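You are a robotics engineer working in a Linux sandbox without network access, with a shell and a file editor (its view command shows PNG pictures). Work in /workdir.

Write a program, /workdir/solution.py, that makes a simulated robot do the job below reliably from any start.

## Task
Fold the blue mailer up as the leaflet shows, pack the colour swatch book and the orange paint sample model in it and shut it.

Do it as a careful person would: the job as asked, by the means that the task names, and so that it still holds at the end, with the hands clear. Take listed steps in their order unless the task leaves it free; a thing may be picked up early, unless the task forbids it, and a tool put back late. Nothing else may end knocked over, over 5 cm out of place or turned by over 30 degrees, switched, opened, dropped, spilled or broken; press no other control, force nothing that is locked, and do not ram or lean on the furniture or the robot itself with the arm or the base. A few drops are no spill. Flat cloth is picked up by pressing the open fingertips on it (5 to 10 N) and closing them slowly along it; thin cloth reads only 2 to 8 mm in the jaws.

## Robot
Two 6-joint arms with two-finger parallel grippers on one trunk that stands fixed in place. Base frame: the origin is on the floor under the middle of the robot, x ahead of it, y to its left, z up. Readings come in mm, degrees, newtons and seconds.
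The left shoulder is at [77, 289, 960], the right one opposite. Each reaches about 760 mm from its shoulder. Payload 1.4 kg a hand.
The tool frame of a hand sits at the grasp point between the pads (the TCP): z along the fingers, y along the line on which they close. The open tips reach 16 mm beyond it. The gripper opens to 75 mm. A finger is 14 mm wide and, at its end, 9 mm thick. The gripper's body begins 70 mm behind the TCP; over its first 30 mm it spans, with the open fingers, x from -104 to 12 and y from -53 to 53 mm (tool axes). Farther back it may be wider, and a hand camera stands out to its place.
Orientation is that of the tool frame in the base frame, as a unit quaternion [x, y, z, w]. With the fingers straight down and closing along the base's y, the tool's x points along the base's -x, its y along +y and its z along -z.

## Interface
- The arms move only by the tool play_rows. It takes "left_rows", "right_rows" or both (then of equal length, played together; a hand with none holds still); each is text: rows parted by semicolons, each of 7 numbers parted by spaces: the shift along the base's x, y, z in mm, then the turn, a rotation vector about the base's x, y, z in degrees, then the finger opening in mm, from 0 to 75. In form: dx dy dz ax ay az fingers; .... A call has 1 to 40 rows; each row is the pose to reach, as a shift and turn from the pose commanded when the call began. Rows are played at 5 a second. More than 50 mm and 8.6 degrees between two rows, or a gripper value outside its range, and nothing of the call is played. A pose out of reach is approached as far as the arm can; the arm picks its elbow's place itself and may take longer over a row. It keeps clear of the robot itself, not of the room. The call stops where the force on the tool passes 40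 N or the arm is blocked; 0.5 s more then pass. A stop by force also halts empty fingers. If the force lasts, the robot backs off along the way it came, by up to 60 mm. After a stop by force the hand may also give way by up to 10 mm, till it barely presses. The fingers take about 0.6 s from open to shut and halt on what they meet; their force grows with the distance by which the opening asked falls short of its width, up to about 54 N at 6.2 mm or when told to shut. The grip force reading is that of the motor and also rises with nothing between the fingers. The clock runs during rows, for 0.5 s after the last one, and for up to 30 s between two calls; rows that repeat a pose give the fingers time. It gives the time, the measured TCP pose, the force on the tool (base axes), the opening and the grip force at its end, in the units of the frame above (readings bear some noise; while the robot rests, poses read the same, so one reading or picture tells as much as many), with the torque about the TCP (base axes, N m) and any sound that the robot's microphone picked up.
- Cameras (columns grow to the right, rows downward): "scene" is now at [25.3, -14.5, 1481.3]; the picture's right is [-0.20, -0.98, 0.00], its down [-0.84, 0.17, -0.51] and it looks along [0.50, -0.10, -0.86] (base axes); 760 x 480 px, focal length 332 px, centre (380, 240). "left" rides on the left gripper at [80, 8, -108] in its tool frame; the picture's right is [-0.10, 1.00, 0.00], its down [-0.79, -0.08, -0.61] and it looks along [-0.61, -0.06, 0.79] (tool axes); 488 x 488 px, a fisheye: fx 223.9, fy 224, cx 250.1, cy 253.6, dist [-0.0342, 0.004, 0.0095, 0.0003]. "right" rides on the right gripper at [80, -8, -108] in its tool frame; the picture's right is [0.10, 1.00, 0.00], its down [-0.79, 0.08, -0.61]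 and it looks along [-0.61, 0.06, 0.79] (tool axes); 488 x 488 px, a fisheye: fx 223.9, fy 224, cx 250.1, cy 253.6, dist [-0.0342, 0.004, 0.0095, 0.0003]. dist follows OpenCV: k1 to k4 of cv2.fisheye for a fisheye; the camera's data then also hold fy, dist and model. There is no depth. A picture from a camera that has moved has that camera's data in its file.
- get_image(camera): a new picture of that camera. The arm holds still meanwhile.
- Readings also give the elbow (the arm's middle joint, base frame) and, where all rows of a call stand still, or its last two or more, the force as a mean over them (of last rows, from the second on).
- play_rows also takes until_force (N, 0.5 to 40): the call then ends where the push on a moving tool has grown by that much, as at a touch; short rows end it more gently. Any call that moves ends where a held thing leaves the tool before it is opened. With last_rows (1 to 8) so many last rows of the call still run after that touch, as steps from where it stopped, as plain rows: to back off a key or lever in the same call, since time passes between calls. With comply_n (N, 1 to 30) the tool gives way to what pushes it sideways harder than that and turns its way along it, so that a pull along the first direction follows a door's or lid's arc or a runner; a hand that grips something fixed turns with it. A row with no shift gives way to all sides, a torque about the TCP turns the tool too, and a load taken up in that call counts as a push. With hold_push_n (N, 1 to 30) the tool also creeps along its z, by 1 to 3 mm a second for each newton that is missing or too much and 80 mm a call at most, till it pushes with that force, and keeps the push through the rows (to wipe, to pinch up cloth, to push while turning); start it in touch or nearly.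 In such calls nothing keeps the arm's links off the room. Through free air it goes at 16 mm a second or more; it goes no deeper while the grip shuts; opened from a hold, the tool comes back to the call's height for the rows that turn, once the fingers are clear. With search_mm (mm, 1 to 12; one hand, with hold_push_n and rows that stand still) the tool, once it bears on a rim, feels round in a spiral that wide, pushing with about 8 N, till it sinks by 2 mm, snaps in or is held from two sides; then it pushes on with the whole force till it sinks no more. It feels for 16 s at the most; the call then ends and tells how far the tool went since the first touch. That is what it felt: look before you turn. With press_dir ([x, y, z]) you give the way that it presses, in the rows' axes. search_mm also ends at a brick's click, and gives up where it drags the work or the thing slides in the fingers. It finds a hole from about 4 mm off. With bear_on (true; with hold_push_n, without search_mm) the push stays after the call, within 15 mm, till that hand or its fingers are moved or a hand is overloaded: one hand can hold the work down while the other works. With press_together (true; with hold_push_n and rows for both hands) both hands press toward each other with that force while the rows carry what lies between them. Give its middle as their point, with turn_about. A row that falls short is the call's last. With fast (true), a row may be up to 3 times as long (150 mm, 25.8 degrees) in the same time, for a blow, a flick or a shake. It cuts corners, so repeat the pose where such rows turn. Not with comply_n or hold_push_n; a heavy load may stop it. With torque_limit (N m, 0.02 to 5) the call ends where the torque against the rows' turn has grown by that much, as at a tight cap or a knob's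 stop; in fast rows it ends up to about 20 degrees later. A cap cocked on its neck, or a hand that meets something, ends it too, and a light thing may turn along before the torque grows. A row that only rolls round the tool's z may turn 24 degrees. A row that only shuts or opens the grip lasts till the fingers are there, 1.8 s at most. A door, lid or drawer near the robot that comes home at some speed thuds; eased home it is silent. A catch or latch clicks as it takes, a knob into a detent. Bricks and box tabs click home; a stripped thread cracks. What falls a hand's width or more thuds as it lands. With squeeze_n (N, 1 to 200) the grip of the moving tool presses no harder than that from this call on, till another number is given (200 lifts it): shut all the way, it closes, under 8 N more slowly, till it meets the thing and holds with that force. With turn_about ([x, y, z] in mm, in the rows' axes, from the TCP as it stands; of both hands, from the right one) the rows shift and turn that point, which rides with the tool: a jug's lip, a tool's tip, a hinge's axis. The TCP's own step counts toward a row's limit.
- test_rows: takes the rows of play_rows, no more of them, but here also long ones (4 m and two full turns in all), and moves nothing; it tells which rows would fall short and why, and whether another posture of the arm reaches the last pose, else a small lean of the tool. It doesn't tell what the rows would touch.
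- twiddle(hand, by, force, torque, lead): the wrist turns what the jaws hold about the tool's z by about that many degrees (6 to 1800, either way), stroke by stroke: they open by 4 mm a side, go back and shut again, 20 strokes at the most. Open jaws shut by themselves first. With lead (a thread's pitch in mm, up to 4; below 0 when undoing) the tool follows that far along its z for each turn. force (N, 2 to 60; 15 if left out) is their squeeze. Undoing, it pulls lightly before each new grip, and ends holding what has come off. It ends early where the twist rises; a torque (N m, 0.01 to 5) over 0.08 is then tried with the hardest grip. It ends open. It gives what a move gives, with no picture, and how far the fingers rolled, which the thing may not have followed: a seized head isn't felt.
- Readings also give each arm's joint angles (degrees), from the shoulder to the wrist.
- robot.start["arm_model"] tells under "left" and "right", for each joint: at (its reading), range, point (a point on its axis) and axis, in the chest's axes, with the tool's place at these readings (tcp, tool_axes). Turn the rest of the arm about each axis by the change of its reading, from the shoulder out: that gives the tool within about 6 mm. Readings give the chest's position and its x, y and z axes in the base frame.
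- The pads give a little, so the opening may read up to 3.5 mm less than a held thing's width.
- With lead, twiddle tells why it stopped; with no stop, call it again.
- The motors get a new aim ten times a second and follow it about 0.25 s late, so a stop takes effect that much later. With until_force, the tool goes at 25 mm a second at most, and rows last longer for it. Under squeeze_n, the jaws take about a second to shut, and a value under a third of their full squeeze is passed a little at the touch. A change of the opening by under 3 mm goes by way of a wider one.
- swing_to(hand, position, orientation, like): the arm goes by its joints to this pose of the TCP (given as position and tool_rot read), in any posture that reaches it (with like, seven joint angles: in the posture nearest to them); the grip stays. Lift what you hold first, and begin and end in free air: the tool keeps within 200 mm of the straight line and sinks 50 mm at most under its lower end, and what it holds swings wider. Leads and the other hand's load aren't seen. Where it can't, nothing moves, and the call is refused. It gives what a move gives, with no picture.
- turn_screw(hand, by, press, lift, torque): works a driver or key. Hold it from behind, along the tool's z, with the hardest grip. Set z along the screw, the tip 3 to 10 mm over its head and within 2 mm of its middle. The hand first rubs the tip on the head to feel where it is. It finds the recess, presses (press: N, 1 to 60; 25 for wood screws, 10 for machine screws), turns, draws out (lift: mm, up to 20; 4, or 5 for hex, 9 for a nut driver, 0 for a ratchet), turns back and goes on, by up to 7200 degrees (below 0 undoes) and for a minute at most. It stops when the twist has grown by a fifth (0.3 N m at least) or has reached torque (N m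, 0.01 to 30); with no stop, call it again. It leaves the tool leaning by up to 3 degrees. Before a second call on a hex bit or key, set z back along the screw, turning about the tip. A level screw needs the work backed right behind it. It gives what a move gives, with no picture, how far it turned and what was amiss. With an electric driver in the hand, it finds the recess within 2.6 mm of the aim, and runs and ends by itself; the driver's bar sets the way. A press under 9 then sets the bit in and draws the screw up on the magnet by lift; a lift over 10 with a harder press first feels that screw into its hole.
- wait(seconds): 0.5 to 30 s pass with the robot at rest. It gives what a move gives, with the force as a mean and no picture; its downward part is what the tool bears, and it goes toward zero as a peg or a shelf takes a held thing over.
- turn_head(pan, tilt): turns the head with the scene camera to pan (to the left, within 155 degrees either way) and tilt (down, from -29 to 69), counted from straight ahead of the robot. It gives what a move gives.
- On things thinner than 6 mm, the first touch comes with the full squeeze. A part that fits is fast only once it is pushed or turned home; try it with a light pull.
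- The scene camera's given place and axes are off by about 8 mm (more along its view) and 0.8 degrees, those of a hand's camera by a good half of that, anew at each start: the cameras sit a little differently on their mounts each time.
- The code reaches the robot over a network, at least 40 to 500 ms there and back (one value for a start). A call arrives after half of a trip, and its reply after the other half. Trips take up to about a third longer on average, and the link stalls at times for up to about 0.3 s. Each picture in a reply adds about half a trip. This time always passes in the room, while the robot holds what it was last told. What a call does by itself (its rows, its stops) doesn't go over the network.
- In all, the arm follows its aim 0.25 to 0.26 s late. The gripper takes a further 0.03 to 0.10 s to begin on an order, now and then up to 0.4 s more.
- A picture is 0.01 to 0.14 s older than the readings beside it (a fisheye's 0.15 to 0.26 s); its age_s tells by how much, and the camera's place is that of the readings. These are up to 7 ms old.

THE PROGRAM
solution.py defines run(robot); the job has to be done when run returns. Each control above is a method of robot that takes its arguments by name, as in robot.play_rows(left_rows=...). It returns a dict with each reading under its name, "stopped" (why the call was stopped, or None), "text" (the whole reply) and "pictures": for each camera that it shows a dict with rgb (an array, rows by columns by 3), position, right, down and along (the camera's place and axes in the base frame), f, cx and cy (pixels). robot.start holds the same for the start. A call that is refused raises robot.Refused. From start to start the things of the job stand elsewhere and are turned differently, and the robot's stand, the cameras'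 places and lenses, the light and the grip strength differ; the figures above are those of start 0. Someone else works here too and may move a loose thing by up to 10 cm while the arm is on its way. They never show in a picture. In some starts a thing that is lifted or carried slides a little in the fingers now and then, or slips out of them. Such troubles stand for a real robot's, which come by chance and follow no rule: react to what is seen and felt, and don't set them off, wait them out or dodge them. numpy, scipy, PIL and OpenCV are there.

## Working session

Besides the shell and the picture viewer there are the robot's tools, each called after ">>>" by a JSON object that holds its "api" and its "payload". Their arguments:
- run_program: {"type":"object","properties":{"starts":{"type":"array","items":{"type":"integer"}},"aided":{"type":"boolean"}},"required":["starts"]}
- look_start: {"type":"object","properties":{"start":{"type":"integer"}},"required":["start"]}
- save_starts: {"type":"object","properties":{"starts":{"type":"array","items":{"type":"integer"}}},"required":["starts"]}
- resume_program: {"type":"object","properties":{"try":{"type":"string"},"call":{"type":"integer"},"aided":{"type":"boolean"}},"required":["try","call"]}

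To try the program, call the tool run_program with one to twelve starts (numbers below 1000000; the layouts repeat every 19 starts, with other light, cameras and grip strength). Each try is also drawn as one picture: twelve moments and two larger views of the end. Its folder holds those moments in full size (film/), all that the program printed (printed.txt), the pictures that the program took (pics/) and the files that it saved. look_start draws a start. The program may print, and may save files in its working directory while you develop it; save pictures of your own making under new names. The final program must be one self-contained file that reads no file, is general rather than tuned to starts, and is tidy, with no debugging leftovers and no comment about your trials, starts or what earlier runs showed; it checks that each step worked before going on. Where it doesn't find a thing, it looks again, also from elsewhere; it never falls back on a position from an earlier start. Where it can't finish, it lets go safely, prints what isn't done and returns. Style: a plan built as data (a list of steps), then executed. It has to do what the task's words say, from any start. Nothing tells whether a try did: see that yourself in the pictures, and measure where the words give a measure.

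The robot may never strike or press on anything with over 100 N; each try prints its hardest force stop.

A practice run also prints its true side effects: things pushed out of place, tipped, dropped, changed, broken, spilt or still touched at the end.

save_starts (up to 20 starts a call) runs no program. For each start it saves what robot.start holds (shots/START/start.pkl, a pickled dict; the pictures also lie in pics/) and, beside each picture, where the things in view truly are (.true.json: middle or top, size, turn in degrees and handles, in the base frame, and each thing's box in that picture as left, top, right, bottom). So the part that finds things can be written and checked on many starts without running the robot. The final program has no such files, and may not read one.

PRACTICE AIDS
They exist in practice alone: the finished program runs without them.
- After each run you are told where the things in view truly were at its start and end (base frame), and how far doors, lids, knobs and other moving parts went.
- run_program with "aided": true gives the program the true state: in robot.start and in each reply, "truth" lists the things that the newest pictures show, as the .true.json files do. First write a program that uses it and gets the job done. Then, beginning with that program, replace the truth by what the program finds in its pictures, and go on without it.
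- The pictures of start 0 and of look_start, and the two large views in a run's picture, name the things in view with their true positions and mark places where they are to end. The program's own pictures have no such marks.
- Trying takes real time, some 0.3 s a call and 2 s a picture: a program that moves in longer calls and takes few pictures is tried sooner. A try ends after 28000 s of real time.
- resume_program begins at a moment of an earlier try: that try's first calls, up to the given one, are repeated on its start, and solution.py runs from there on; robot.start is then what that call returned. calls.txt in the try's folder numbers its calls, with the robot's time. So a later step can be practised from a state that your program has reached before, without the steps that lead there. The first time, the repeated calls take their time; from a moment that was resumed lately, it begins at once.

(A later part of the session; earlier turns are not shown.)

```bash
cd /workdir; cat eye.py
```

```text
from geo import *

# ---------------------------------------------------------------- pictures


class View:
    """A picture with its lens. A camera is a frame with x to the right, y down and z along the view."""

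    def __init__(self, name, picture):
        self.name = name
        self.given = frame(np.c_[picture['right'], picture['down'], picture['along']], picture['position'])
        self.focal, self.centre = vec(picture['f'], picture.get('fy', picture['f'])), vec(picture['cx'], picture['cy'])
        self.dist = picture.get('dist')
        rgb = picture['rgb'].astype(np.float32)
        light = rgb.sum(2)
        table = (light > np.percentile(light, 70)) & (abs(rgb[..., 2] - rgb[..., 0]) < .1 * light)
        self.rgb = rgb / np.median(rgb[table] if table.sum() > 1000 else rgb[light > np.percentile(light, 70)], 0)
        self.light, self.blue = self.rgb.mean(2), self.rgb[..., 2] - self.rgb[..., 0]
        self.card, self.hidden = self.blue > .3 * (self.light + .05), np.zeros(light.shape, np.float32)

    def project(self, camera, points):
        local = out_of(camera, points)
        if self.dist is None:
            return self.centre + self.focal * local[..., :2] / np.maximum(local[..., 2:], 1)
        radius = np.hypot(local[..., 0], local[..., 1]) + 1e-9
        angle = np.minimum(np.arctan2(radius, local[..., 2]), 1.6)
        return self.centre + self.focal * local[..., :2] * (angle * self.stretch(angle) / radius)[..., None]

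    def stretch(self, angle):
        return np.polyval([*self.dist[::-1], 1], angle ** 2)

    def holds(self, pixels, border=4):
        return ((pixels > border) & (pixels < vec(*self.light.shape[::-1]) - 1 - border)).all(-1)

    def hide(self, camera, parts):
        """Marks what these parts of the robot may cover."""
        for part in parts:
            ahead = part[out_of(camera, part)[:, 2] > 10]
            if len(ahead):
                cv2.fillConvexPoly(self.hidden, cv2.convexHull(self.project(camera, ahead).astype(np.int32)), 1)
        self.hidden = cv2.dilate(self.hidden, np.ones((9, 9))) * ~self.card
        self.mailer = self.evidence('mailer')

    def evidence(self, thing):
        """For each pixel 1 if it has the thing's colour, -1 if not, and 0 if the thing may lie behind it."""
        red, green, blue = np.moveaxis(self.rgb, 2, 0)
        orange = (red - blue > .55 * red + .06) & (green < .7 * red)
        dark = (self.light < .45) & ~self.card & ~orange
        own, unsure = {'mailer': (self.card, dark | orange), 'model': (orange, self.hidden),
                       'book': (dark & (self.hidden == 0), orange)}[thing]
        if thing != 'mailer':  # print and glints
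            own = cv2.morphologyEx(np.uint8(own), cv2.MORPH_CLOSE, np.ones((7, 7)))
        return np.where(own, 1, (self.hidden - 1) * (1 - unsure)).astype(np.float32)

    def match(self, camera, thing, solids, place, reach, turns, pitch):
        """Slides and turns a shape, made of convex solids, about a place.

        Gives the place at which the shape and its surroundings agree best with the picture, and how well (1 at best).
        """
        def shadow(points):
            return (eye + (points - eye) * (level - eye[2]) / np.minimum(points[:, 2:] - eye[2], -20))[:, :2]

        eye, level, found = camera[:3, 3], np.median(np.concatenate(solids)[:, 2]), []
        shapes = [[(shadow(into(place_frame(place + turn * Z, 0), solid)) - place[:2]) / pitch for solid in solids]
                  for turn in turns]
        half, reach = int(max(abs(part).max() for shape in shapes for part in shape)) + 6, int(reach / pitch)
        offsets = pitch * np.arange(-half - reach, half + reach + 1)
        cells = np.stack(np.broadcast_arrays(*np.meshgrid(place[0] + offsets, place[1] + offsets), level), -1)
        plan = sample(self.evidence(thing), self.project(camera, cells))
        for turn, shape in zip(turns, shapes):
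            inner = np.zeros((2 * half + 1,) * 2, np.float32)
            for part in shape:
                cv2.fillConvexPoly(inner, cv2.convexHull(np.int32(16 * (part + half) + .5)), 1, shift=4)
            template = 2 * inner - cv2.dilate(inner, np.ones((9, 9)))
            scores = cv2.matchTemplate(plan, template, cv2.TM_CCORR) / abs(template).sum()
            found.append((scores.max(), *(pitch * (vec(*cv2.minMaxLoc(scores)[3]) - reach)), turn))
        score, *move = max(found)
        return place + move, score


def sample(image, pixels):
    return ndimage.map_coordinates(image, [pixels[..., 1], pixels[..., 0]], order=1)


def nudged(camera, change):
    return camera @ frame(spin(change[3:]), change[:3])


def peak_offset(before, peak, after):
    return np.clip(.5 * (before - after) / np.minimum(before - 2 * peak + after, -1e-6), -.5, .5)


def find_mount(view, nominal, gap):
    """Where a hand's camera truly sits on its gripper, from the outline of the fingers in its picture."""
    points, directions = [], []
    for side in (1, -1):
        corners = vec((-44.9, 0, -56), (-6.6, 0, 0), (6.9, 0, 0), (6.9, 2.52, 0), (6.9, 7.28, -27.2), (6.9, 20.2, -58.3))
        corners = (corners + gap / 2 * Y) * (1, side, 1)
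        for a, b, count in zip(corners, corners[1:], (14, 3, 1, 10, 12)):
            points += [a + (b - a) * share for share in (np.arange(count) + .7) / (count + .4)]
            directions += [side * unit(b - a)] * count
    points, directions, change = np.array(points), np.array(directions), np.zeros(6)
    for reach in (16, 10, 5, 3, 2):
        pixels = view.project(nudged(nominal, change), points)
        along = view.project(nudged(nominal, change), points + .3 * directions) - pixels
        normal = unit(np.c_[along[:, 1], -along[:, 0]])
        offsets = np.arange(-reach - 2, reach + 2.01, .5)
        light = sample(view.light, pixels[:, None] + offsets[:, None] * normal[:, None]) + .04
        dark = np.median(sample(view.light, pixels - 3 * normal)) + .04
        rise = light[:, 6:-2] + light[:, 5:-3] - light[:, 3:-5] - light[:, 2:-6]
        rise *= (light[:, :-8] < 1.7 * dark) & (light[:, 8:] > 1.35 * light[:, :-8])
        rows, best = np.arange(len(points)), rise[:, 1:-1].argmax(1) + 1
        found = rise[rows, best] > .4 * dark
        shift = offsets[4:-4][best] + .5 * peak_offset(*(rise[rows, best + k] for k in (-1, 0, 1)))
        edge = pixels + normal * shift[:, None]

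        def misfit(x):
            return np.r_[2 * ((view.project(nudged(nominal, x), points) - edge) * normal).sum(1)[found],
                         x[:3] / 4, x[3:] / .46]

        change = least_squares(misfit, change, loss='soft_l1', f_scale=max(1, reach / 4)).x
    return change, (abs(misfit(change)[:-6]) < 1.5).sum() / len(points)


# ---------------------------------------------------------------- the mailer's edges in a picture

def rim_table():
    """Points along the outlines: panel, place, outward normal and the panel across a crease (or -1)."""
    rows = []
    for index, panel in enumerate(PANELS.values()):
        a, b = panel.outline, np.roll(panel.outline, -1, 0)
        sense = np.sign(np.sum(a[:, 0] * b[:, 1] - a[:, 1] * b[:, 0]))
        for start, edge in zip(a, b - a):
            length = np.linalg.norm(edge)
            normal = sense * vec(edge[1], -edge[0]) / length
            for run in np.linspace(3, length - 3, int(length / 4)) if length > 8 else ():
                point = start + edge * run / length
                across = [k for k, other in enumerate(PANELS.values())
                          if k != index and inside((point + normal)[None], other.outline)[0]]
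                rows.append([index, *point, *normal, (across + [-1])[0]])
    return np.array(rows)


def carried_by(name):
    return [] if name == 'base' else carried_by(PANELS[name].parent) + [name]


RIM = rim_table()
MOVES_WITH = np.array([[crease in carried_by(name) for crease in CREASES] for name in PANELS])


def ray_hits(origin, rays, frames):
    """The distance along each ray to each panel."""
    hits = []
    for matrix, panel in zip(frames, PANELS.values()):
        start, local = out_of(matrix, origin), rays @ matrix[:3, :3]
        run = -start[2] / np.where(abs(local[:, 2]) < 1e-9, 1e-9, local[:, 2])
        hits.append(np.where((run > 0) & inside(start[:2] + local[:, :2] * run[:, None], panel.outline), run, np.inf))
    return np.array(hits)


class Edges(NamedTuple):
    panel: np.ndarray
    point: np.ndarray
    outward: np.ndarray
    along: np.ndarray
    plain: np.ndarray  # whether something other than blue card lies beyond the edge


def visible_edges(camera, frames):
    panel, across, eye = RIM[:, 0].astype(int), RIM[:, 5].astype(int), camera[:3, 3]
    matrix = frames[panel]
    normal, outward = matrix[:, :3, 2], np.einsum('nij,nj->ni', matrix[:, :3, :2], RIM[:, 3:5])
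    point = np.einsum('nij,nj->ni', matrix[:, :3, :2], RIM[:, 1:3]) + matrix[:, :3, 3]
    sight = unit(eye - point)
    facing = (sight * normal).sum(1)
    point = point + CARD / 2 * normal * np.sign(facing)[:, None]
    bent = (frames[across][:, :3, 2] * normal).sum(1) < .9
    shown = np.flatnonzero((abs(facing) > .12) & ((across < 0) | bent) & (sight @ camera[:3, 2] < -.3))

    def behind(targets):
        hits = ray_hits(eye, unit(targets - eye), frames)
        hits[panel[shown], np.arange(len(shown))] = np.inf
        return hits.min(0) - np.linalg.norm(point[shown] - eye, axis=1)

    shown = shown[behind(point[shown] - 2 * outward[shown]) > -3]
    depth = behind(point[shown] + 3 * outward[shown] / np.maximum(abs(facing[shown]), .4)[:, None])
    cut = (across[shown] < 0) & ((sight * outward).sum(1)[shown] > .25)
    keep = depth > np.where(across[shown] < 0, 8, -6)
    plain, shown = (np.isinf(depth) | cut)[keep], shown[keep]
    return Edges(panel[shown], point[shown], outward[shown], np.cross(normal, outward)[shown], plain)


def trace_edges(view, camera, edges, reach):
    """Looks across each edge: its normal in the picture, how far off it is, whether it's found or at least in view."""
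    pixels = view.project(camera, edges.point)
    along = unit(view.project(camera, edges.point + .5 * edges.along) - pixels)
    normal = np.c_[along[:, 1], -along[:, 0]]
    normal *= np.sign((normal * (view.project(camera, edges.point + .5 * edges.outward) - pixels)).sum(1))[:, None]
    offsets = np.arange(-reach - 3, reach + 3.01, .5)
    grid = pixels[:, None, None] + offsets[:, None, None] * normal[:, None, None] + \
        vec(-2, 0, 2)[:, None] * along[:, None, None]
    blue, light = sample(view.blue, grid).mean(2), sample(view.light, grid).mean(2)
    card = blue > .3 * (light + .05)
    dark = (blue < .2 * (light + .05)) & ((light < .33) | (sample(view.hidden, grid[:, :, 1]) > .5))
    fall = (blue[:, 4:-8] + blue[:, 5:-7] - blue[:, 7:-5] - blue[:, 8:-4]) / 2
    fall /= np.maximum(blue[:, 2:-10], blue[:, 10:-2]) + .04
    fall = np.where(edges.plain[:, None], fall * ~dark[:, 12:], 2.5 * abs(fall) * (card[:, 12:] & card[:, 8:-4]))
    fall *= card[:, :-12] & card[:, 2:-10]
    offsets, rows, last = offsets[6:-6], np.arange(len(pixels)), fall.shape[1] - 2
    best = np.clip((np.minimum(fall, .6) + .1 * fall - .15 * abs(offsets) / reach).argmax(1), 1, last)
    for _ in range(3):
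        best = np.clip(best - 1 + np.argmax([fall[rows, best + k] for k in (-1, 0, 1)], 0), 1, last)
    before, peak, after = (fall[rows, best + k] for k in (-1, 0, 1))
    middle = dark.shape[1] // 2
    in_view = view.holds(pixels) & ~dark[:, middle - 6:middle + 7].any(1)
    found = (peak > .22) & (peak >= before) & (peak >= after)
    return normal, offsets[best] + .5 * peak_offset(before, peak, after), found, in_view


# ---------------------------------------------------------------- what is believed

class Belief:
    """A Kalman filter over the mailer's place and creases and the errors of the scene camera and the arms."""
    PLACE, HEIGHT, SCENE = [0, 1, 3], 2, np.arange(21, 27)
    CREASE = {name: 4 + k for k, name in enumerate(CREASES)}
    JOINTS = {LEFT: np.arange(27, 33), RIGHT: np.arange(33, 39)}
    POSTURE = {LEFT: np.arange(39, 45), RIGHT: np.arange(45, 51)}  # the part that holds near one posture only
    POSTURE_SPREAD = vec(.35, .35, .4, .5, .45, .45)

    def __init__(self):
        self.mean, self.cov, self.mount, self.nominal = np.zeros(51), np.eye(51), {}, {}
        self.assume(self.HEIGHT, TABLE + CARD / 2, 1)
        self.assume(self.SCENE, 0, vec(6, 6, 10, .8, .8, .8))
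        for hand in HANDS:
            self.assume(self.JOINTS[hand], 0, vec(1, 1.5, 1.5, 2.5, 2.5, 2.5))
            self.assume(self.POSTURE[hand], 0, self.POSTURE_SPREAD)

    def assume(self, index, value, spread):
        self.mean[index] = value
        self.cov[index, :] = 0
        self.cov[:, index] = 0
        self.cov[index, index] = np.square(spread)

    def doubt(self, index, spread):
        self.cov[index, index] += np.square(spread)

    def loosen(self, camera):
        """Allows for what may have changed since the last picture."""
        self.doubt(self.PLACE, vec(2, 2, 1))
        for name, angle in self.angles.items():
            self.doubt(self.CREASE[name], max((9 if abs(angle) > 10 else 1) - self.spread(name) ** 2, 0) ** .5)
        if camera in HANDS:
            self.assume(self.POSTURE[camera], 0, self.POSTURE_SPREAD)

    def spread(self, name):
        return self.cov[self.CREASE[name], self.CREASE[name]] ** .5

    def observe(self, rows, misses, spread):
        gain = self.cov @ rows.T @ np.linalg.inv(rows @ self.cov @ rows.T + spread ** 2 * np.eye(len(rows)))
        self.mean, self.cov = self.mean + gain @ misses, self.cov - gain @ rows @ self.cov

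    @property
    def place(self):
        return self.mean[self.PLACE]

    @property
    def pose(self):
        return frame(spin(Z * self.mean[3]), self.mean[:3])

    @property
    def angles(self):
        return dict(zip(CREASES, self.mean[4:21]))

    def frames(self):
        return {name: self.pose @ matrix for name, matrix in panel_frames(self.angles).items()}

    def offsets(self, hand):
        return self.mean[self.JOINTS[hand]] + self.mean[self.POSTURE[hand]]

    def camera(self, view):
        """The true frame of a picture's camera, and its shift and turn for a change of each belief."""
        motion = np.zeros((6, len(self.mean)))
        if view.name not in HANDS:
            camera = nudged(view.given, self.mean[self.SCENE])
            motion[:, self.SCENE] = np.kron(np.eye(2), camera[:3, :3])
            return camera, motion
        hand, read = view.name, view.given @ np.linalg.inv(self.nominal[view.name])
        q = solve_joints(hand, read[:3, 3], read[:3, :3])[0] + self.offsets(hand)
        motion[:, self.JOINTS[hand]] = motion[:, self.POSTURE[hand]] = jacobian(hand, q, self.mount[hand][:3, 3])
        tip, axes = hand_pose(hand, q)
        return frame(axes, tip) @ self.mount[hand], motion

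    def measure(self, view, reach):
        """The visible edges, how they shift in the picture with each belief, and what the picture shows of them."""
        (camera, motion), frames = self.camera(view), self.frames()
        edges = visible_edges(camera, np.array(list(frames.values())))
        normal, miss, found, in_view = trace_edges(view, camera, edges, reach)
        pixels = view.project(camera, edges.point)
        slope = np.stack([((view.project(camera, edges.point + .1 * v) - pixels) * normal).sum(1) * 10
                          for v in np.eye(3)], 1)
        rows = -np.c_[slope, np.cross(edges.point - camera[:3, 3], slope) * RAD] @ motion
        rows[:, :3], rows[:, 3] = slope, np.cross(edges.point - self.mean[:3], slope)[:, 2] * RAD
        for k, name in enumerate(CREASES):
            axis = frames[name][:3, :3] @ np.cross(PANELS[name].outward, Z)
            lever = edges.point - into(frames[name], PANELS[name].crease)
            rows[:, 4 + k] = np.cross(lever, slope) @ axis * RAD * MOVES_WITH[edges.panel, k]
        return edges, rows, miss, found, in_view

    def fitted(self, view, guess, free=(), reaches=(24, 16, 10, 6, 4, 3, 2.5)):
        """The belief that a picture leads to from a first guess, which for the free entries replaces the old belief.

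        Its share tells how many of the plain edges in view lie where they should, its merit how likely it is.
        """
        trial, information, near = copy.copy(self), np.linalg.inv(self.cov), view.name in HANDS
        trial.mean, prior = guess, self.guess(list(free), guess[list(free)])
        for reach in reaches:
            edges, rows, miss, found, in_view = trial.measure(view, reach if near else .6 * reach + .5)
            change = np.zeros(len(guess))
            for scale in reach / vec(1, 2, 3, 4, 4):
                weight = found * np.where(edges.plain, 1, .4) / (1 + ((miss - rows @ change) / scale) ** 2)
                weight /= max(1.5, reach / 2) ** 2
                total = information + rows.T * weight @ rows
                change = np.linalg.solve(total, rows.T * weight @ miss + information @ (prior - trial.mean))
            trial.mean = trial.mean + change
        hit, telling = found & (abs(miss) < 1.5), in_view & edges.plain
        trial.cov, trial.share = np.linalg.inv(total), ((hit & telling).sum() + 12) / (telling.sum() + 12)
        camera, cover, change = trial.camera(view)[0], np.zeros_like(view.hidden), trial.mean - self.mean
        for index, matrix in enumerate(trial.frames().values()):
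            rim = into(matrix, RIM[RIM[:, 0] == index, 1:4] * (1, 1, 0))
            cv2.fillPoly(cover, [np.int32(view.project(camera, rim) + .5)], 1)
        trial.merit = np.where(edges.plain, 2 * hit - 1, hit - .3)[in_view].sum() + \
            (cover * view.mailer).sum() / (30 if near else 8) - 3 * np.sqrt(change @ information @ change)
        return trial

    def guess(self, index, value):
        mean = self.mean.copy()
        mean[index] = value
        return mean

    def seen(self, view, first=None):
        """The belief after a picture; creases that are in doubt are tried at all their angles."""
        doubtful = [name for name in CREASES if self.spread(name) > 6]
        free, best = [self.CREASE[name] for name in doubtful], self.fitted(view, self.mean if first is None else first)
        for name in doubtful * min(len(doubtful), 2):
            angles = [angle for angle in range(0, 136 if name == 'flap' else 91, 15)
                      if abs(angle - best.angles[name]) > 8 and abs(angle - self.angles[name]) < 5 * self.spread(name) + 8]
            trials = [self.fitted(view, best.guess(self.CREASE[name], angle), free, (12, 7, 4, 2.5)) for angle in angles]
            best = max([best] + trials, key=lambda trial: trial.merit)
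        return best

    def sought(self, view, reach, turn):
        """The belief after a picture in which the mailer may have shifted and turned this far."""
        camera, place = self.camera(view)[0], self.place
        solids = [into(matrix, PANELS[name].corners) + self.mean[self.HEIGHT] * Z
                  for name, matrix in panel_frames(self.angles).items()]
        for reach, turns in ((reach, np.arange(-turn, turn + 1, 6)), (24, np.arange(-6, 7, 2))):
            place = view.match(camera, 'mailer', solids, place, reach, turns, 4)[0]
        return self.seen(view, self.guess(self.PLACE, place))


# ---------------------------------------------------------------- the other things on the table

ITEMS = {'book': vec(115, 36, 16), 'model': vec(100, 42, 19)}
TRAY_FLOOR, TRAY_HALF = TABLE + 4, 112


def match_item(view, camera, name, middle, reach):
    """The place of the book or the model within reach of a middle, and how well the picture agrees with it."""
    corners = lattice([(-.5, .5), (-.5, .5), (0, 1)], 1)
    taper = 1 - corners[:, 2:] * (vec(.3, .3, 0) if name == 'model' else 0)
    solids = [corners * taper * ITEMS[name] + TRAY_FLOOR * Z]
    place = view.match(camera, name, solids, vec(*middle[:2], 0), reach, np.arange(-90, 90, 12), 4)[0]
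    return view.match(camera, name, solids, place, 15, np.arange(-10, 11, 2), 1.5)


def share_in_mailer(view, camera, pose, name):
    """How much of the book or the model is seen through the mailer's opening."""
    length, width, _ = ITEMS[name]
    opening = view.project(camera, into(pose, lattice([(-78, 78), (-46, 46), (61, 61)], 2)))
    return (sample(view.evidence(name), opening) > .5).sum() * 4 / (length * width)


class Site(NamedTuple):
    """The room on the table, in x from its front edge to what stands at its back, and the middle of the tray."""
    front: float
    back: float
    tray: np.ndarray

    def crowding(self, angles, places):
        """For each place of the mailer, how far it reaches beyond that room."""
        outlines = {name: into(matrix, PANELS[name].corners) for name, matrix in panel_frames(angles).items()}
        points = np.concatenate(list(outlines.values()))
        whole, base, low = (at_places(places, part) for part in (points, outlines['base'], points[points[:, 2] < 30]))
        return np.maximum([whole[..., 0].max(1) + 8 - self.back, STAND_FRONT + 10 - whole[..., 0].min(1),
                           self.front + 5 - base[..., 0].min(1),
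                           TRAY_HALF - abs(low[..., :2] - self.tray).max(2).min(1)], 0).sum(0)

    def support(self, places, way):
        """For each place of the mailer, the room that the table's edge leaves to a fingertip that stands on it."""
        return (at_places(places, way.at[None])[:, 0, 0] - self.front - 6) / 2


def find_site(view, camera, frames, tray):
    xs = np.arange(150, 860, 4.)
    cells = np.stack(np.broadcast_arrays(xs[:, None], np.arange(-60, 440, 4.), TABLE), -1)
    light, blue, hidden = (sample(image, view.project(camera, cells)) for image in (view.light, view.blue, view.hidden))
    rough = ndimage.maximum_filter(light, 3) - ndimage.minimum_filter(light, 3) > .22 * light
    known = (hidden == 0) & (np.linalg.norm(cells[..., :2] - tray, axis=2) > 1.25 * TRAY_HALF)
    known &= card_distance(cells.reshape(-1, 3), frames).reshape(known.shape) > 14
    taken, middle = known & (rough | (light < .5) | (abs(blue) > .2 * light)), frames['base'][0, 3]
    front = xs[(xs < middle) & (taken.sum(1) > .5 * known.sum(1))].max(initial=xs[0])
    return Site(front, xs[(xs > middle + 60) & (taken.sum(1) > 5)].min(initial=xs[-1]), tray)
```

```bash
cd /workdir; cat act.py; cat plan.py
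```

```text
from eye import *

# ---------------------------------------------------------------- moving the robot

ROW_SHIFT, ROW_TURN = 44, 8.2
EMPTY = .9  # shut fingers that read less than this hold nothing


class Trouble(Exception):
    """A step went otherwise than it should."""


class Aim(NamedTuple):
    """A commanded pose in the base frame."""
    tip: np.ndarray
    axes: np.ndarray
    gap: float

    @property
    def tcp(self):
        return self.tip - TIP * self.axes[:, 2]


def between(start, ends, shift, turn):
    """Rows that lead through the aims in steps of at most so many millimetres and degrees."""
    rows = []
    for end in ends:
        swing = rotvec(end.axes @ start.axes.T)
        count = int(max(np.linalg.norm(end.tip - start.tip) / shift, np.linalg.norm(swing) / turn)) + 1
        rows += [Aim(start.tip + share * (end.tip - start.tip), spin(share * swing) @ start.axes,
                     start.gap + share * (end.gap - start.gap)) for share in np.arange(1, count + 1) / count]
        start = end
    return rows


def within_reach(hand, aim):
    """The aim, leaned and shifted as little as it takes for the arm to reach it."""
    probes = np.r_[np.zeros((1, 6)), np.eye(6)]
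    for _ in range(14):
        room = solve_joints(hand, aim.tip + probes[:, :3], spin(probes[:, 3:]) @ aim.axes)[1]
        if room[0] >= 1:
            return aim
        slope = room[1:] - room[0]
        change = np.clip(slope * (1.3 - room[0]) / (slope @ slope + 1e-6), -4, 4)
        aim = Aim(aim.tip + change[:3], spin(change[3:]) @ aim.axes, aim.gap)
    raise Trouble(f'a pose is out of the {hand} arm\'s reach')


class Rig:
    """The robot, moved by poses in the mailer's frame."""

    def __init__(self, robot):
        self.robot, self.reading, self.belief = robot, robot.start, Belief()
        self.aims = {hand: self.read(hand) for hand in HANDS}
        self.lag = {hand: np.zeros(6) for hand in HANDS}
        self.holder = self.held_way = self.held_error = None  # the hand that the mailer goes with, and its pose on it
        self.mount_fits, self.heard = {hand: [] for hand in HANDS}, ''
        self.loads = {}  # points of a carried thing, in the axes of its hand
        self.adrift = set()  # the hands whose commanded pose is known only roughly
        for hand in HANDS:
            view, aim = View(hand, robot.start['pictures'][hand]), self.aims[hand]
            self.belief.nominal[hand] = self.belief.mount[hand] = np.linalg.inv(frame(aim.axes, aim.tip)) @ view.given

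    def call(self, control, **arguments):
        try:
            reply = getattr(self.robot, control)(**arguments)
        except self.robot.Refused as refusal:
            raise Trouble(f'{control} was refused: {refusal}') from refusal
        self.heard += str(reply.get('heard', ''))
        if 'left_position' in reply:
            self.reading = reply
        return reply

    def check_grips(self):
        for hand in HANDS:
            if (hand == self.holder or hand in self.loads) and self.opening(hand) < EMPTY:
                raise Trouble(f'the {hand} hand has lost what it held')

    def wait(self, seconds):
        self.call('wait', seconds=seconds)

    def read(self, hand):
        axes = Rotation.from_quat(self.reading[hand + '_tool_rot']).as_matrix()
        return Aim(self.reading[hand + '_position'] + TIP * axes[:, 2], axes, min(max(self.opening(hand), 0), 75))

    def opening(self, hand):
        return self.reading[hand + '_opening']

    def joints(self, hand, aim=None):
        return solve_joints(hand, *(aim or self.read(hand))[:2])[0]

    def true_frame(self, hand):
        tip, axes = hand_pose(hand, self.joints(hand) + self.belief.offsets(hand))
        return frame(axes, tip)

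    def where(self, hand):
        """The pose that a hand has, in the mailer's frame."""
        local = np.linalg.inv(self.belief.pose) @ self.true_frame(hand)
        return Way(local[:3, 3], local[:3, :3], self.aims[hand].gap)

    def local(self, way):
        """A pose in the base frame, in the mailer's frame."""
        return way._replace(at=out_of(self.belief.pose, way.at), axes=self.belief.pose[:3, :3].T @ way.axes)

    def view(self, camera):
        view = View(camera, self.call('get_image', camera=camera)['pictures'][camera])
        if camera in HANDS and len(self.mount_fits[camera]) < 4 and self.opening(camera) > 35:
            change, share = find_mount(view, self.belief.nominal[camera], self.opening(camera))
            if share > .85:
                self.mount_fits[camera].append(change)
                self.belief.mount[camera] = nudged(self.belief.nominal[camera], np.mean(self.mount_fits[camera], 0))
        parts = [into(self.true_frame(hand), load) for hand, load in self.loads.items()]
        for hand in HANDS:
            arm = arm_parts(hand, self.joints(hand) + self.belief.offsets(hand), self.read(hand).gap)
            parts += arm[:3] if hand == camera else arm
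        view.hide(self.belief.camera(view)[0], parts)
        return view

    def command(self, hand, way, pose=None):
        """The joint angles to command for a pose, given that the joints read wrong and give under a load."""
        pose = self.belief.pose if pose is None else pose
        q, room = solve_joints(hand, into(pose, way.tip), pose[:3, :3] @ way.axes)
        if room < -14:
            raise Trouble(f'a pose is out of the {hand} arm\'s reach')
        if way.press:
            q = q - way.press * jacobian(hand, q, Y * way.pad * way.gap / 2)[2] / JOINT_STIFFNESS
        return q - self.belief.offsets(hand)

    def aim(self, hand, way, pose=None):
        return Aim(*hand_pose(hand, self.command(hand, way, pose)), way.gap)

    def play(self, hand, aims, shift=36, turn=ROW_TURN, **options):
        rows = [within_reach(hand, row) for row in between(self.aims[hand], aims, shift, turn)]
        while rows:
            start, rows = self.aims[hand], between(self.aims[hand], rows, ROW_SHIFT + .1, ROW_TURN + .1)
            text = ';'.join(' '.join(f'{v:.2f}' for v in (*(row.tcp - start.tcp), *rotvec(row.axes @ start.axes.T),
                                                          np.clip(row.gap, 0, 75))) for row in rows[:40])
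            reply = self.call('play_rows', **{hand + '_rows': text}, **options)
            short = next((reply[key] for key in reply if 'out of reach' in key), None)
            cut = reply['stopped'] or short
            last = min(int(cut.split('row ')[1].split()[0]) if cut else 40, len(rows), 40) - 1
            if reply['stopped']:  # a stop resets the commanded poses of both hands
                other, pressing, rows = OTHER[hand], self.aims[OTHER[hand]], rows[last:]
                self.aims = {hand: self.read(hand)._replace(gap=rows[0].gap), other: self.read(other)._replace(gap=pressing.gap)}
                self.adrift.update(HANDS)
                if 'left the tool' not in cut:
                    raise Trouble(cut)
                if other == self.holder:
                    self.play(other, [pressing])
            elif short:
                self.aims[hand] = self.read(hand)._replace(gap=rows[last].gap)
                self.adrift.add(hand)
                raise Trouble(f'the {hand} arm fell short in {short}')
            else:
                self.aims[hand], rows = rows[last], rows[last + 1:]
            self.check_grips()

    def regain(self, hand):
        """Makes sure of the commanded pose, by commanding outright the one that the hand has."""
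        if hand in self.adrift:
            self.aims[hand] = self.read(hand)._replace(gap=self.aims[hand].gap)
            self.call('swing_to', hand=hand, position=self.aims[hand].tcp.tolist(),
                      orientation=Rotation.from_matrix(self.aims[hand].axes).as_quat().tolist(),
                      like=list(self.reading[hand + '_joint angles']))
            self.adrift.discard(hand)

    def go(self, hand, *ways, steady=False, **pace):
        """Goes through poses. With steady, it keeps making up for what the joints gave way when last eased."""
        self.lag[hand] = self.lag[hand] * steady
        self.play(hand, [Aim(*hand_pose(hand, self.command(hand, way) + self.lag[hand]), way.gap) for way in ways], **pace)

    def ease(self, hand, *ways, keep=.85):
        """Goes pose by pose, each time making up for what the soft joints gave way at the last one."""
        for way in ways:
            self.track()
            lag = keep * (self.joints(hand, self.aims[hand]) - self.joints(hand))
            self.lag[hand] = lag * min(1, 9 / max(abs(lag).max(), 1e-6))
            self.go(hand, way, steady=True, shift=14, turn=6)

    def held_place(self):
        """Where the mailer is, going by the holding hand alone."""
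        held = self.true_frame(self.holder)
        turn = held[:3, :3] @ self.held_way.axes.T
        yaw = np.arctan2(turn[1, 0] - turn[0, 1], turn[0, 0] + turn[1, 1]) / RAD
        return vec(*(held[:3, 3] - spin(Z * yaw) @ self.held_way.tip)[:2], yaw)

    def track(self):
        """Lets the believed mailer go along with the hand that holds it."""
        if self.holder:
            place = self.held_place()
            self.belief.mean[Belief.PLACE] = place + spin(Z * place[2]) @ self.held_error

    def anchor(self):
        if self.holder:
            place = self.held_place()
            error = self.belief.place - place
            self.held_error = spin(-Z * place[2]) @ vec(*error[:2], wrap(error[2]))

    def clearance(self, hand, path, gap, frames):
        """For each pose on a path of joint angles, the room between the hand and the card, the table and the other hand."""
        hull = np.r_[finger_points(max(gap, self.opening(hand)), 12), HAND_BODY, self.loads.get(hand, HAND_BODY[:0])]
        points = np.array([hull @ axes.T + tip for tip, axes in (hand_pose(hand, q + self.belief.offsets(hand)) for q in path)])
        others = into(self.true_frame(OTHER[hand]), vec((0, 0, 0), (-30, 0, -60), (-44, 0, -120), (-44, 0, -180), (70, 0, -130)))
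        rooms = (card_distance(points.reshape(-1, 3), frames).reshape(len(path), -1), points[..., 2] - TABLE - 25,
                 np.linalg.norm(points[:, :, None] - others, axis=3).min(2) - 70)
        return np.min(rooms, (0, 2))

    def travel(self, hand, way, pose=None):
        """Goes through free air by the joints, rising on the way as far as it takes to clear the mailer."""
        self.regain(hand)
        start, end, frames = self.joints(hand, self.aims[hand]), self.command(hand, way, pose), self.belief.frames()
        gap, count, routes = max(way.gap, self.aims[hand].gap), int(abs(end - start).max() / 6) + 2, []
        ends, at_ends = vec(*[hand_pose(hand, q)[0] for q in (start, end)]), self.clearance(hand, [start, end], gap, frames)
        for rise, inward in itertools.product((0, 50, 110, 180, 250), (0, 60, 140)):
            def raised(q, share):
                tip, axes = hand_pose(hand, q)
                return solve_joints(hand, tip + share * (rise * Z + inward * unit((arm_root(hand) - tip) * (1, 1, 0))), axes)

            shares = np.linspace(0, 1, int(np.hypot(rise, inward) / 35) + 2)[1:-1]
            path, room = zip(*[raised(start, share) for share in shares],
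                             *[raised(start + share * (end - start), 1) for share in np.linspace(0, 1, count + 1)],
                             *[raised(end, share) for share in shares[::-1]])
            if min(room) > min(2, room[0] - 1 if rise + inward == 0 else 2) - 4:
                away = np.linalg.norm(vec(*[hand_pose(hand, q)[0] for q in path])[:, None] - ends, axis=2)
                wanted = np.minimum((at_ends - 4 + .15 * away).min(1), 22)
                routes.append(((self.clearance(hand, path, gap, frames) - wanted).min(), path))
                if routes[-1][0] > 0:
                    break
        if not routes:
            raise Trouble(f'the {hand} arm has no way there')
        score, path = max(routes, key=lambda route: route[0])
        self.tight(score)
        path = [*path, end]
        gaps = np.linspace(self.aims[hand].gap, way.gap, len(path))
        self.play(hand, [Aim(*hand_pose(hand, q), g) for q, g in zip(path, gaps)], shift=ROW_SHIFT)

    def park(self, hand):
        tip = vec(270, 400 * SIGN[hand], 930)
        self.regain(hand)
        if np.linalg.norm(self.aims[hand].tip - tip) > 45:
            self.travel(hand, Way(tip, spin(Z * 25 * SIGN[hand]) @ DOWN, self.aims[hand].gap), np.eye(4))

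    def touch_down(self, hand, way):
        """Sets both fingertips on the card, and learns from that how high they truly are."""
        way = way._replace(at=way.tip, pad=0)
        self.ease(hand, way.but(5 * Z))
        self.go(hand, way, *[way.but(press=8)] * 3, steady=True, shift=6)
        q, rows, misses = self.joints(hand) + self.belief.offsets(hand), np.zeros((2, len(self.belief.mean))), []
        tip, axes = hand_pose(hand, q)
        for row, pad in zip(rows, (1, -1)):
            offset = Y * pad * way.gap / 2
            row[Belief.JOINTS[hand]] = row[Belief.POSTURE[hand]] = jacobian(hand, q, offset)[2]
            row[Belief.HEIGHT] = -1
            misses.append(into(self.belief.pose, way.tip + way.axes @ offset)[2] - (tip + axes @ offset)[2])
        self.belief.observe(rows, np.clip(misses, -5, 5), .6)
        return misses
from job import *

# ---------------------------------------------------------------- the plan


class Step(NamedTuple):
    name: str
    action: object
    arguments: tuple = ()
    creases: dict = {}  # the least angles at which the step has to leave them
    spare: float = 0    # it is done over once if they stand less than this beyond those
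    packs: str = ''

    def worked(self, job, first):
        return job.holds(self.packs) if self.packs else job.shows(self.creases, self.spare * first)


def side_steps(side):
    return [Step(f'{side} back ear', Job.fold_ear, (side, 'back'), {f'{side} back ear': 58}, 14),
            Step(f'{side} front ear', Job.fold_ear, (side, 'front'), {f'{side} front ear': 58}, 14),
            Step(f'{side} outer wall', Job.raise_side, (side,), {f'{side} outer': 27}),
            Step(f'{side} inner wall', Job.roll_side, (side,), {f'{side} outer': 78, f'{side} inner': 75})]


PLAN = [Step('survey', Job.survey),
        Step('front wall', Job.fold_front, (), {'front': 55}, 8),
        Step('back wall', Job.fold_back, (), {'back': 38}),
        Step('back wall upright', Job.set_back, (), {'back': 62}, 8),
        *side_steps(LEFT),
        *side_steps(RIGHT),
        Step('swatch book', Job.pack, ('book',), packs='book'),
        Step('paint sample', Job.pack, ('model',), packs='model'),
        Step('right wing', Job.fold_wing, (RIGHT,), {'right wing': 64}, 10),
        Step('left wing', Job.fold_wing, (LEFT,), {'left wing': 64}, 10),
        Step('flap', Job.fold_flap, (), {'flap': 34}),
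        Step('lid', Job.shut, (), {'lid': 81})]
ATTEMPTS = 5


def carry_out(job, step):
    """Does a step until it is seen to have worked; after trouble it lets go and finds the mailer anew."""
    troubled = False
    for attempt in range(ATTEMPTS):
        try:
            if troubled and job.site:
                job.recover(step.creases)
                if (step.creases or step.packs) and step.worked(job, True):
                    return True
            troubled = False
            step.action(job, *step.arguments)
            if step.worked(job, attempt == 0):
                return True
        except Trouble as trouble:
            print(f'{step.name}: {trouble}')
            troubled = True
    return False


def run(robot):
    job = Job(robot)
    for number, step in enumerate(PLAN):
        if not carry_out(job, step):
            print('Not done:', ', '.join(left.name for left in PLAN[number:]))
            break
    else:
        print('The mailer is folded, packed and shut.')
    job.back_off()
```

```bash
cd /workdir; cat ways.py
```

```text
from act import *

# ---------------------------------------------------------------- hand poses of the folds
# Poses at one side of the mailer are worked out for its left side; Way.on mirrors them.

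SCOOP = 47  # a finger at this angle slides in under a raised edge
HOLD, LID_HOLD, SHOVE = 13, 11, 9  # the forces with which a hand keeps the mailer on the table, or slides it
# Creases spring back to about 0.6 of the angle that they were held at, so they are bent well beyond square.
FRONT_FOLD, BACK_RAISE, BACK_FOLD, EAR_FOLD, WING_FOLD = 150, 104, 152, 146, 148
FLAP_RAISE, FLAP_FOLD, LID_TUCKED = 83, 120, 66
UPRIGHT = 94
BACKSTOP_OFF = vec(0, -50, 40)
OFF_LID = 6  # a hand in the mailer leans this far from the lid
LID_BACK = -12  # this takes the wing out of the way of the hand at the back ear
WALL_LOW = 70  # walls that lean out this far lift their ears clear of the rising side
GRIP = {'front': 25, 'lid': 87, 'flap': 28}  # how far from the crease the fingertips hold
WALL_GRIP, LID_GRIP, FLAP_GRIP = GRIP.values()


def straddle(hinge, inside, lean, gap, press=0):
    """One fingertip on the card inside a crease, the other one beyond the panel's edge."""
    return hinge.way(-inside, CARD / 2 + hinge.corner, 90 + lean, gap, press, pad=1)


def handle_ways(hinge):
    return [straddle(hinge, 9, -2, 75), straddle(hinge, 9, -2, 75).but(55 * Z), straddle(hinge, 5, 38, 56),
            hinge.way(hinge.width + 12, 4, SCOOP, 40, pad=-1), hinge.way(hinge.width + 14, 30, SCOOP, 40, pad=-1),
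            hinge.grip(SCOOP, hinge.width - 20)]


def hinges(name, hand, along, slants, angles=None):
    """Ways to hold a panel toward the hand's own side, leaning to that side, with the gripper's body off the table."""
    return [Hinge(name, -along * SIGN[hand], -slant * SIGN[hand], flip, angles)
            for slant in slants for flip in (1, -1) if slant * SIGN[hand] * flip > -25]


def lid_hinges(hand, back, flat=True):
    """Ways to pinch the lid over the flap's corner, clear of the wing."""
    return [Hinge('lid', -along * SIGN[hand], -slant * SIGN[hand], -SIGN[hand], {'back': back})
            for along, slant in ((36, 32), (36, 42), (54, 64), (54, 75))[:4 if flat else 2]]


def flap_hinges(hand):
    return [Hinge('flap', -25 * SIGN[hand], -slant * SIGN[hand], -SIGN[hand], {'back': 88}) for slant in (32, 45)]


def presser(hinge, press=0):
    """Shut fingers that reach over the front wall and keep the base down."""
    return hinge.way(-38, CARD / 2 + hinge.corner, 70, 0, press).but(-.5 * hinge.origin[0] * X)


def under_flap(toward, angle):
    """A finger that raises the back wall, the lid and the flap as one, by the flap's edge."""
    point = (-48, np.interp(angle, [0, 90], [232, 214]))
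    way = touching(panel_frames({'back': angle}), 'flap', point, leaning(toward, 50))
    return way.but(max(9 - way.at[2], 0) * Z)


def behind_ear(end, wall, angle):
    """A finger that folds an ear in, while the hand keeps clear of the lid's wing and of the other ear."""
    if end == 'front':
        height, axes = -78, leaning(np.interp(angle, [20, 70, 100, 144], [192, 220, 220, 208]), 52, 210)
    else:
        toward = np.interp(angle, [0, 45, 80, 115, 146], [200, 222, 238, 252, 257])
        height, axes = 82, leaning(toward, np.interp(angle, [0, 45, 80, 115, 146], [54, 53, 44, 35, 32]))
    name = f'left {end} ear'
    return touching(panel_frames({end: wall, name: angle}), name, (-122, height), axes)


def at_side(x, z, tilt, gap=0, forward=1, pad=0):
    return Way(vec(x, -12, z), spin(29 * forward * X) @ leaning(180, tilt), gap, 0, pad)


def under_side(angle):
    """A finger that raises the side's three panels as one."""
    return at_side(-88.3 - 100 * cos(angle) - 4 * sin(angle), 100 * sin(angle) - 4 * cos(angle),
                   np.interp(angle, [30, 90], [48, 20]), forward=np.interp(angle, [30, 80], [0, 1]))


def rolling(angle):
    """One finger rolls the inner wall over, while the other one stays outside the outer wall."""
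    x, z = -85 + 42 * sin(angle) - 2 * cos(angle), 61 + 42 * cos(angle) + 2 * sin(angle)
    outer = np.interp(angle, [115, 160], [-108, -91])
    return at_side(x, z, np.interp(angle, [0, 90], [20, 0]), 0 if angle < 40 else x - outer, pad=-1)


def ear_ways(end):
    return [behind_ear(end, 87, angle) for angle in (-15, 60, EAR_FOLD)] + [behind_ear(end, 87, -15).but(vec(-35, 0, 25))]


def side_ways(side):
    return [way.on(side) for way in (*ear_ways('front'), at_side(-235, 10, 48, forward=0), under_side(60), under_side(90))]


def roll_ways(side):
    ways = [under_side(25).but(-30 * X), under_side(60), under_side(90), *map(rolling, (45, 90, 178)), at_side(-85, 90, 0)]
    return [way.on(side) for way in ways]


def behind_wing(angles, angle):
    axes = leaning(np.interp(angle, [20, 155], [182, 240]), 52)
    return touching(panel_frames({**angles, 'left wing': angle}), 'left wing', (-118, 172), axes)


def over_lid(option, tilt, at, gap, front, press=0):
    """Fingers that close from the front to the back; at is the tip of the front (1) or the rear one (-1)."""
    slant, flip = option
    turn = spin(tilt * X)
    return Way(at + turn @ Z * 6.7 * abs(sin(slant)), turn @ leaning(180, slant, 90 * flip), gap, press, -front * flip)


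def astride(option, back, lid, flap, spare=0):
    """One fingertip on the flap and one on the lid: the gap between them sets the angle of the flap."""
    frames, tilt = panel_frames({'back': back, 'lid': lid, 'flap': flap}), np.clip(back + lid - 124, -8, 30)
    front, normal = into(frames['flap'], (0, 250, -CARD / 2)), frames['lid'][:3, 2]
    gap = (into(frames['lid'], (0, 212, -CARD / 2)) - front) @ normal / (spin(tilt * X) @ Y @ normal)
    return over_lid(option, tilt, front, min(gap + spare, 75), 1)


def shutting(option, lid, press=0, gap=75):
    """The rear fingertip on the lid, the front one clear of the front wall."""
    return over_lid(option, -4, into(panel_frames({'back': 90, 'lid': lid})['lid'], (0, 184, -CARD / 2)), gap, -1, press)


def backstop(option, press=0):
    """Shut fingers that stand on the table before the front wall."""
    toward, turn = option
    return Way(vec(0, -54.5 - 6.9 * abs(cos(toward)), .6), leaning(toward, 48, toward + turn), 0, press)


def overlook(hand, middle, frames):
    """The pose, in the base frame, from which a hand's camera sees the table round a point."""
    top = max(into(matrix, PANELS[name].corners)[:, 2].max() for name, matrix in frames.items())
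    reach = middle[:2] - arm_root(hand)[:2]
    heading = np.arctan2(reach[1], reach[0]) / RAD
    at = arm_root(hand)[:2] + unit(reach) * np.clip(np.linalg.norm(reach) - 40, 300, 450)
    return Way(vec(*at, max(TABLE + 130, top + 25)), leaning(heading + 180, 15, heading + 90), 75)


def item_grip(option, at, yaw, gap=0, roll=0):
    """Fingers across a thing that lies along the azimuth yaw, leaning toward the camera's side."""
    slant, turn = option
    return Way(at + 6.7 * abs(sin(slant)) * Z, spin(roll * X) @ leaning(yaw + turn, slant, yaw + turn - 90), gap)


def reach_room(hand, places, ways):
    """For each place of the mailer, the least room that the poses leave to the arm's limits."""
    turns = Rotation.from_euler('z', places[:, 2:], degrees=True).as_matrix()[:, None]
    tips = at_places(places, vec(*[way.tip for way in ways]))
    return solve_joints(hand, tips, turns @ vec(*[way.axes for way in ways]))[1].min(1)


class Need(NamedTuple):
    """Poses that a hand has to reach, in one of several ways."""
    hand: str
    ways: object
    options: list = (None,)
    limit: object = None  # the room that anything else leaves, for an option and the places

    def rooms(self, places):
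        rooms = np.array([reach_room(self.hand, places, self.ways(option)) for option in self.options])
        return np.minimum(rooms, [self.limit(option, places) for option in self.options]) if self.limit else rooms

    def best(self, place):
        return self.options[self.rooms(place[None]).argmax()]


class Grip(NamedTuple):
    """A pinch by which a hand can carry the mailer."""
    hand: str
    hinge: Hinge
    angle: float
    radius: float

    @property
    def way(self):
        return self.hinge.grip(self.angle, self.radius)

    @property
    def entry(self):
        return self.way.but(back=self.hinge.depth(self.radius) + 26)


class Press(NamedTuple):
    """Open fingertips on the flat blank, by which a hand can slide it."""
    hand: str
    way: Way

    @property
    def entry(self):
        return self.way.but(60 * Z)


PRESSES = [Press(hand, Way(vec(0, y, CARD / 2), leaning(closing, 0), 60))
           for hand in HANDS for y in (0, 150) for closing in (0, 90, 180, 270)]


def plan_move(here, grips, held, hold, needs, crowding, renew):
    """The cheapest way to a place at which the needs are met, by carrying the mailer and changing grip.

    held is the number of the present grip and hold the need of the grip to end with; either may be None.
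    With renew, the present grip will not do for that.
    Gives the way as pairs of a grip's number (or None) and a place, and the room left at its end.
    """
    spans = [here[k] + 15 * np.arange(min(-((here[k] - low) // 15), 0), max((high - here[k]) // 15, 0) + 1)
             for k, (low, high) in enumerate(((290, 545), (-75, 380)))] + [here[2] + np.arange(0, 360, 10)]
    places = np.stack(np.meshgrid(*spans, indexing='ij'), -1)
    cells, places = np.arange(places[..., 0].size).reshape(places.shape[:3]), places.reshape(-1, 3)
    start, crowded, count = abs(places - here).sum(1).argmin(), crowding(places), len(places)
    usable = np.flatnonzero(crowded < crowded[start] + 45)
    links = [(cells[:-1], cells[1:], .3), (cells[:, :-1], cells[:, 1:], .3), (cells, np.roll(cells, 1, 2), .5)]

    def spread(rooms, chosen):
        full = np.full(count, -99.)
        full[chosen] = rooms
        return full

    work, chosen = np.full(count, 99.), usable
    for need in needs:
        work = np.minimum(work, spread(need.rooms(places[chosen]).max(0), chosen))
        chosen = np.flatnonzero(work >= min(work.max(), 10) - 30)
    rooms, edges = np.full((len(grips) + 1, count), -99.), []
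    rooms[-1] = -99 if hold else work
    for number, grip in enumerate(grips):
        carrying = spread(reach_room(grip.hand, places[usable], [grip.way]), usable)
        carrying[start] = max(carrying[start], 1.1) if number == held else carrying[start]
        strain, able = .15 * np.maximum(10 - carrying, 0) + .04 * crowded, np.flatnonzero(carrying > 1)
        for a, b, cost in links:
            a, b = (ends[(carrying[a] > 1) & (carrying[b] > 1)] for ends in (a, b))
            edges.append((a + number * count, b + number * count, cost + (strain[a] + strain[b]) / 2))
        entering = np.minimum(reach_room(grip.hand, places[able], [grip.entry]), carrying[able])
        doors = able[entering > -1]
        edges.append((doors + number * count, doors + len(grips) * count, 5 + np.maximum(8 - entering[entering > -1], 0)))
        if hold and hold.hand == grip.hand and (not renew if number == held else grip.hinge in hold.options):
            holding = reach_room(grip.hand, places[chosen], hold.ways(grip.hinge))
            rooms[number] = np.minimum(work, spread(holding, chosen))
    a, b, cost = map(np.concatenate, zip(*edges))
    effort, before = dijkstra(coo_matrix((cost, (a, b)), (rooms.size, rooms.size)), directed=False,
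                              indices=start + count * (len(grips) if held is None else held), return_predecessors=True)
    route = [(effort + (np.maximum(15 - rooms, 0) + 3 * np.maximum(6 - rooms, 0) + .4 * crowded).ravel()).argmin()]
    while before[route[0]] >= 0:
        route.insert(0, before[route[0]])
    return [(node // count if node // count < len(grips) else None, places[node % count]) for node in route], rooms.flat[route[-1]]


def front_need(hand, site):
    return Need(hand, lambda hinge: handle_ways(hinge) + [hinge.grip(90, 40)], hinges('front', hand, 55, (-30, -15, 0, 15, 30)),
                lambda hinge, places: site.support(places, hinge.way(hinge.width + 8, 0, 0, 0)))


def wall_need(hand, *angles, rise=0):
    """To hold the front wall at these angles, and to lift the mailer at the first one."""
    return Need(hand, lambda hinge: [hinge.grip(angle, WALL_GRIP) for angle in angles] +
                [hinge.grip(angles[0], WALL_GRIP).but(rise * Z)], hinges('front', hand, 55, (20, 32)))


def by_lid(hinge, back, lid, press=0):
    """The pinch on the lid, with the back wall and the lid at these angles."""
    return hinge.at({'back': back}).grip(lid, LID_GRIP, 0, press)


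def lid_need(hand, *angles, flat=True, rise=0, least=0):
    """To hold the lid with the back wall and the lid at these pairs of angles, and to lift the mailer at the first."""
    return Need(hand, lambda hinge: [by_lid(hinge, *pair) for pair in angles] + [by_lid(hinge, *angles[0]).but(rise * Z)],
                [hinge for hinge in lid_hinges(hand, 88, flat) if abs(hinge.slant) > least])


def back_needs(hand):
    def pusher(toward):
        ways = [under_flap(toward, angle) for angle in (0, 45, 90, BACK_RAISE)]
        return [way.on(OTHER[hand]) for way in (*ways, ways[0].but(-50 * X + 30 * Z))]

    return [wall_need(hand, 45, WALL_LOW, rise=100),
            Need(hand, lambda hinge: [presser(hinge), presser(hinge).but(70 * Z)], hinges('front', hand, 55, (0,))),
            Need(OTHER[hand], pusher, (160, 175, 190)),
            Need(OTHER[hand], lambda hinge: [Grip('', hinge, 0, LID_GRIP).entry], lid_hinges(OTHER[hand], 50))]


def back_ear_needs(side):
    return [lid_need(OTHER[side], (76, 0), (87, LID_BACK)), Need(side, lambda _: [way.on(side) for way in ear_ways('back')])]


def side_needs(side, second):
    hold = lid_need(OTHER[side], (88, 0), rise=70) if second else wall_need(OTHER[side], WALL_LOW, 89, rise=65)
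    return [hold, Need(side, lambda _: side_ways(side))]


def roll_needs(side):
    return [lid_need(OTHER[side], (76, 0), (UPRIGHT, 0), least=40), Need(side, lambda _: roll_ways(side))]


def wing_needs(side, angles):
    return [lid_need(OTHER[side], (88, 0), flat=False),
            Need(side, lambda _: [behind_wing(angles, angle).but(out * X).on(side)
                                  for angle, out in ((-20, -45), (-20, 0), (60, 0), (WING_FOLD, 0))])]


def pack_need(hand, middle, yaw, rest):
    """To pick a thing up, clear of the mailer, and to set it down in it. Options are the grips for both."""
    def picks(option):
        return [item_grip(option[0], middle + (up - TABLE) * Z, yaw) for up in (-4, 70)]

    def limit(option, places):
        pick = picks(option)[0]
        hull = (HAND_BODY @ pick.axes.T + pick.tip)[:, :2] - places[:, None, :2]
        c, s = cos(places[:, 2:]), sin(places[:, 2:])
        beside = np.maximum(abs(c * hull[..., 0] + s * hull[..., 1]) - 130, abs(c * hull[..., 1] - s * hull[..., 0] - 5) - 60)
        return np.minimum((beside.min(1) - 15) / 2, reach_room(hand, np.zeros((1, 3)), picks(option))) - abs(option[0][0]) / 8

    options = [((slant, a), (slant, b)) for slant in (-8, 0, 15, 30) for a in (0, 180) for b in (0, 180)]
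    options = [option for option in options if reach_room(hand, np.zeros((1, 3)), picks(option))[0] > 0] or options
    return Need(hand, lambda option: [item_grip(option[1], rest + shift, 0, 0, OFF_LID) for shift in (0, vec(0, -35, 85))], options, limit)


def flap_need(hand):
    return Need(hand, lambda hinge: [hinge.grip(angle, FLAP_GRIP) for angle in (0, 45, FLAP_RAISE)] +
                [hinge.grip(55, FLAP_GRIP).but(back=55)], flap_hinges(hand))


def tuck_need(hand):
    def ways(option):
        poses = [astride(option, 88, *pair) for pair in ((0, 45), (0, FLAP_FOLD), (30, FLAP_FOLD), (LID_TUCKED, FLAP_FOLD))]
        return [way.on(hand) for way in (*poses, poses[0].but(35 * Z), shutting(option, 70), shutting(option, 90))]

    return Need(hand, ways, [(slant * flip, flip) for slant in (-10, 0, 10, 20, 30) for flip in (1, -1)],
                lambda option, places: np.full(len(places), 25 - abs(option[0] - 10 * option[1]) / 3))


def backstop_need(hand, site):
    return Need(hand, lambda option: [backstop(option).but(shift).on(hand) for shift in (0, BACKSTOP_OFF)],
                [(265, 0), (265, 180), (245, 180), (225, 180), (285, 0)],
                lambda option, places: site.support(places, backstop(option)))
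```

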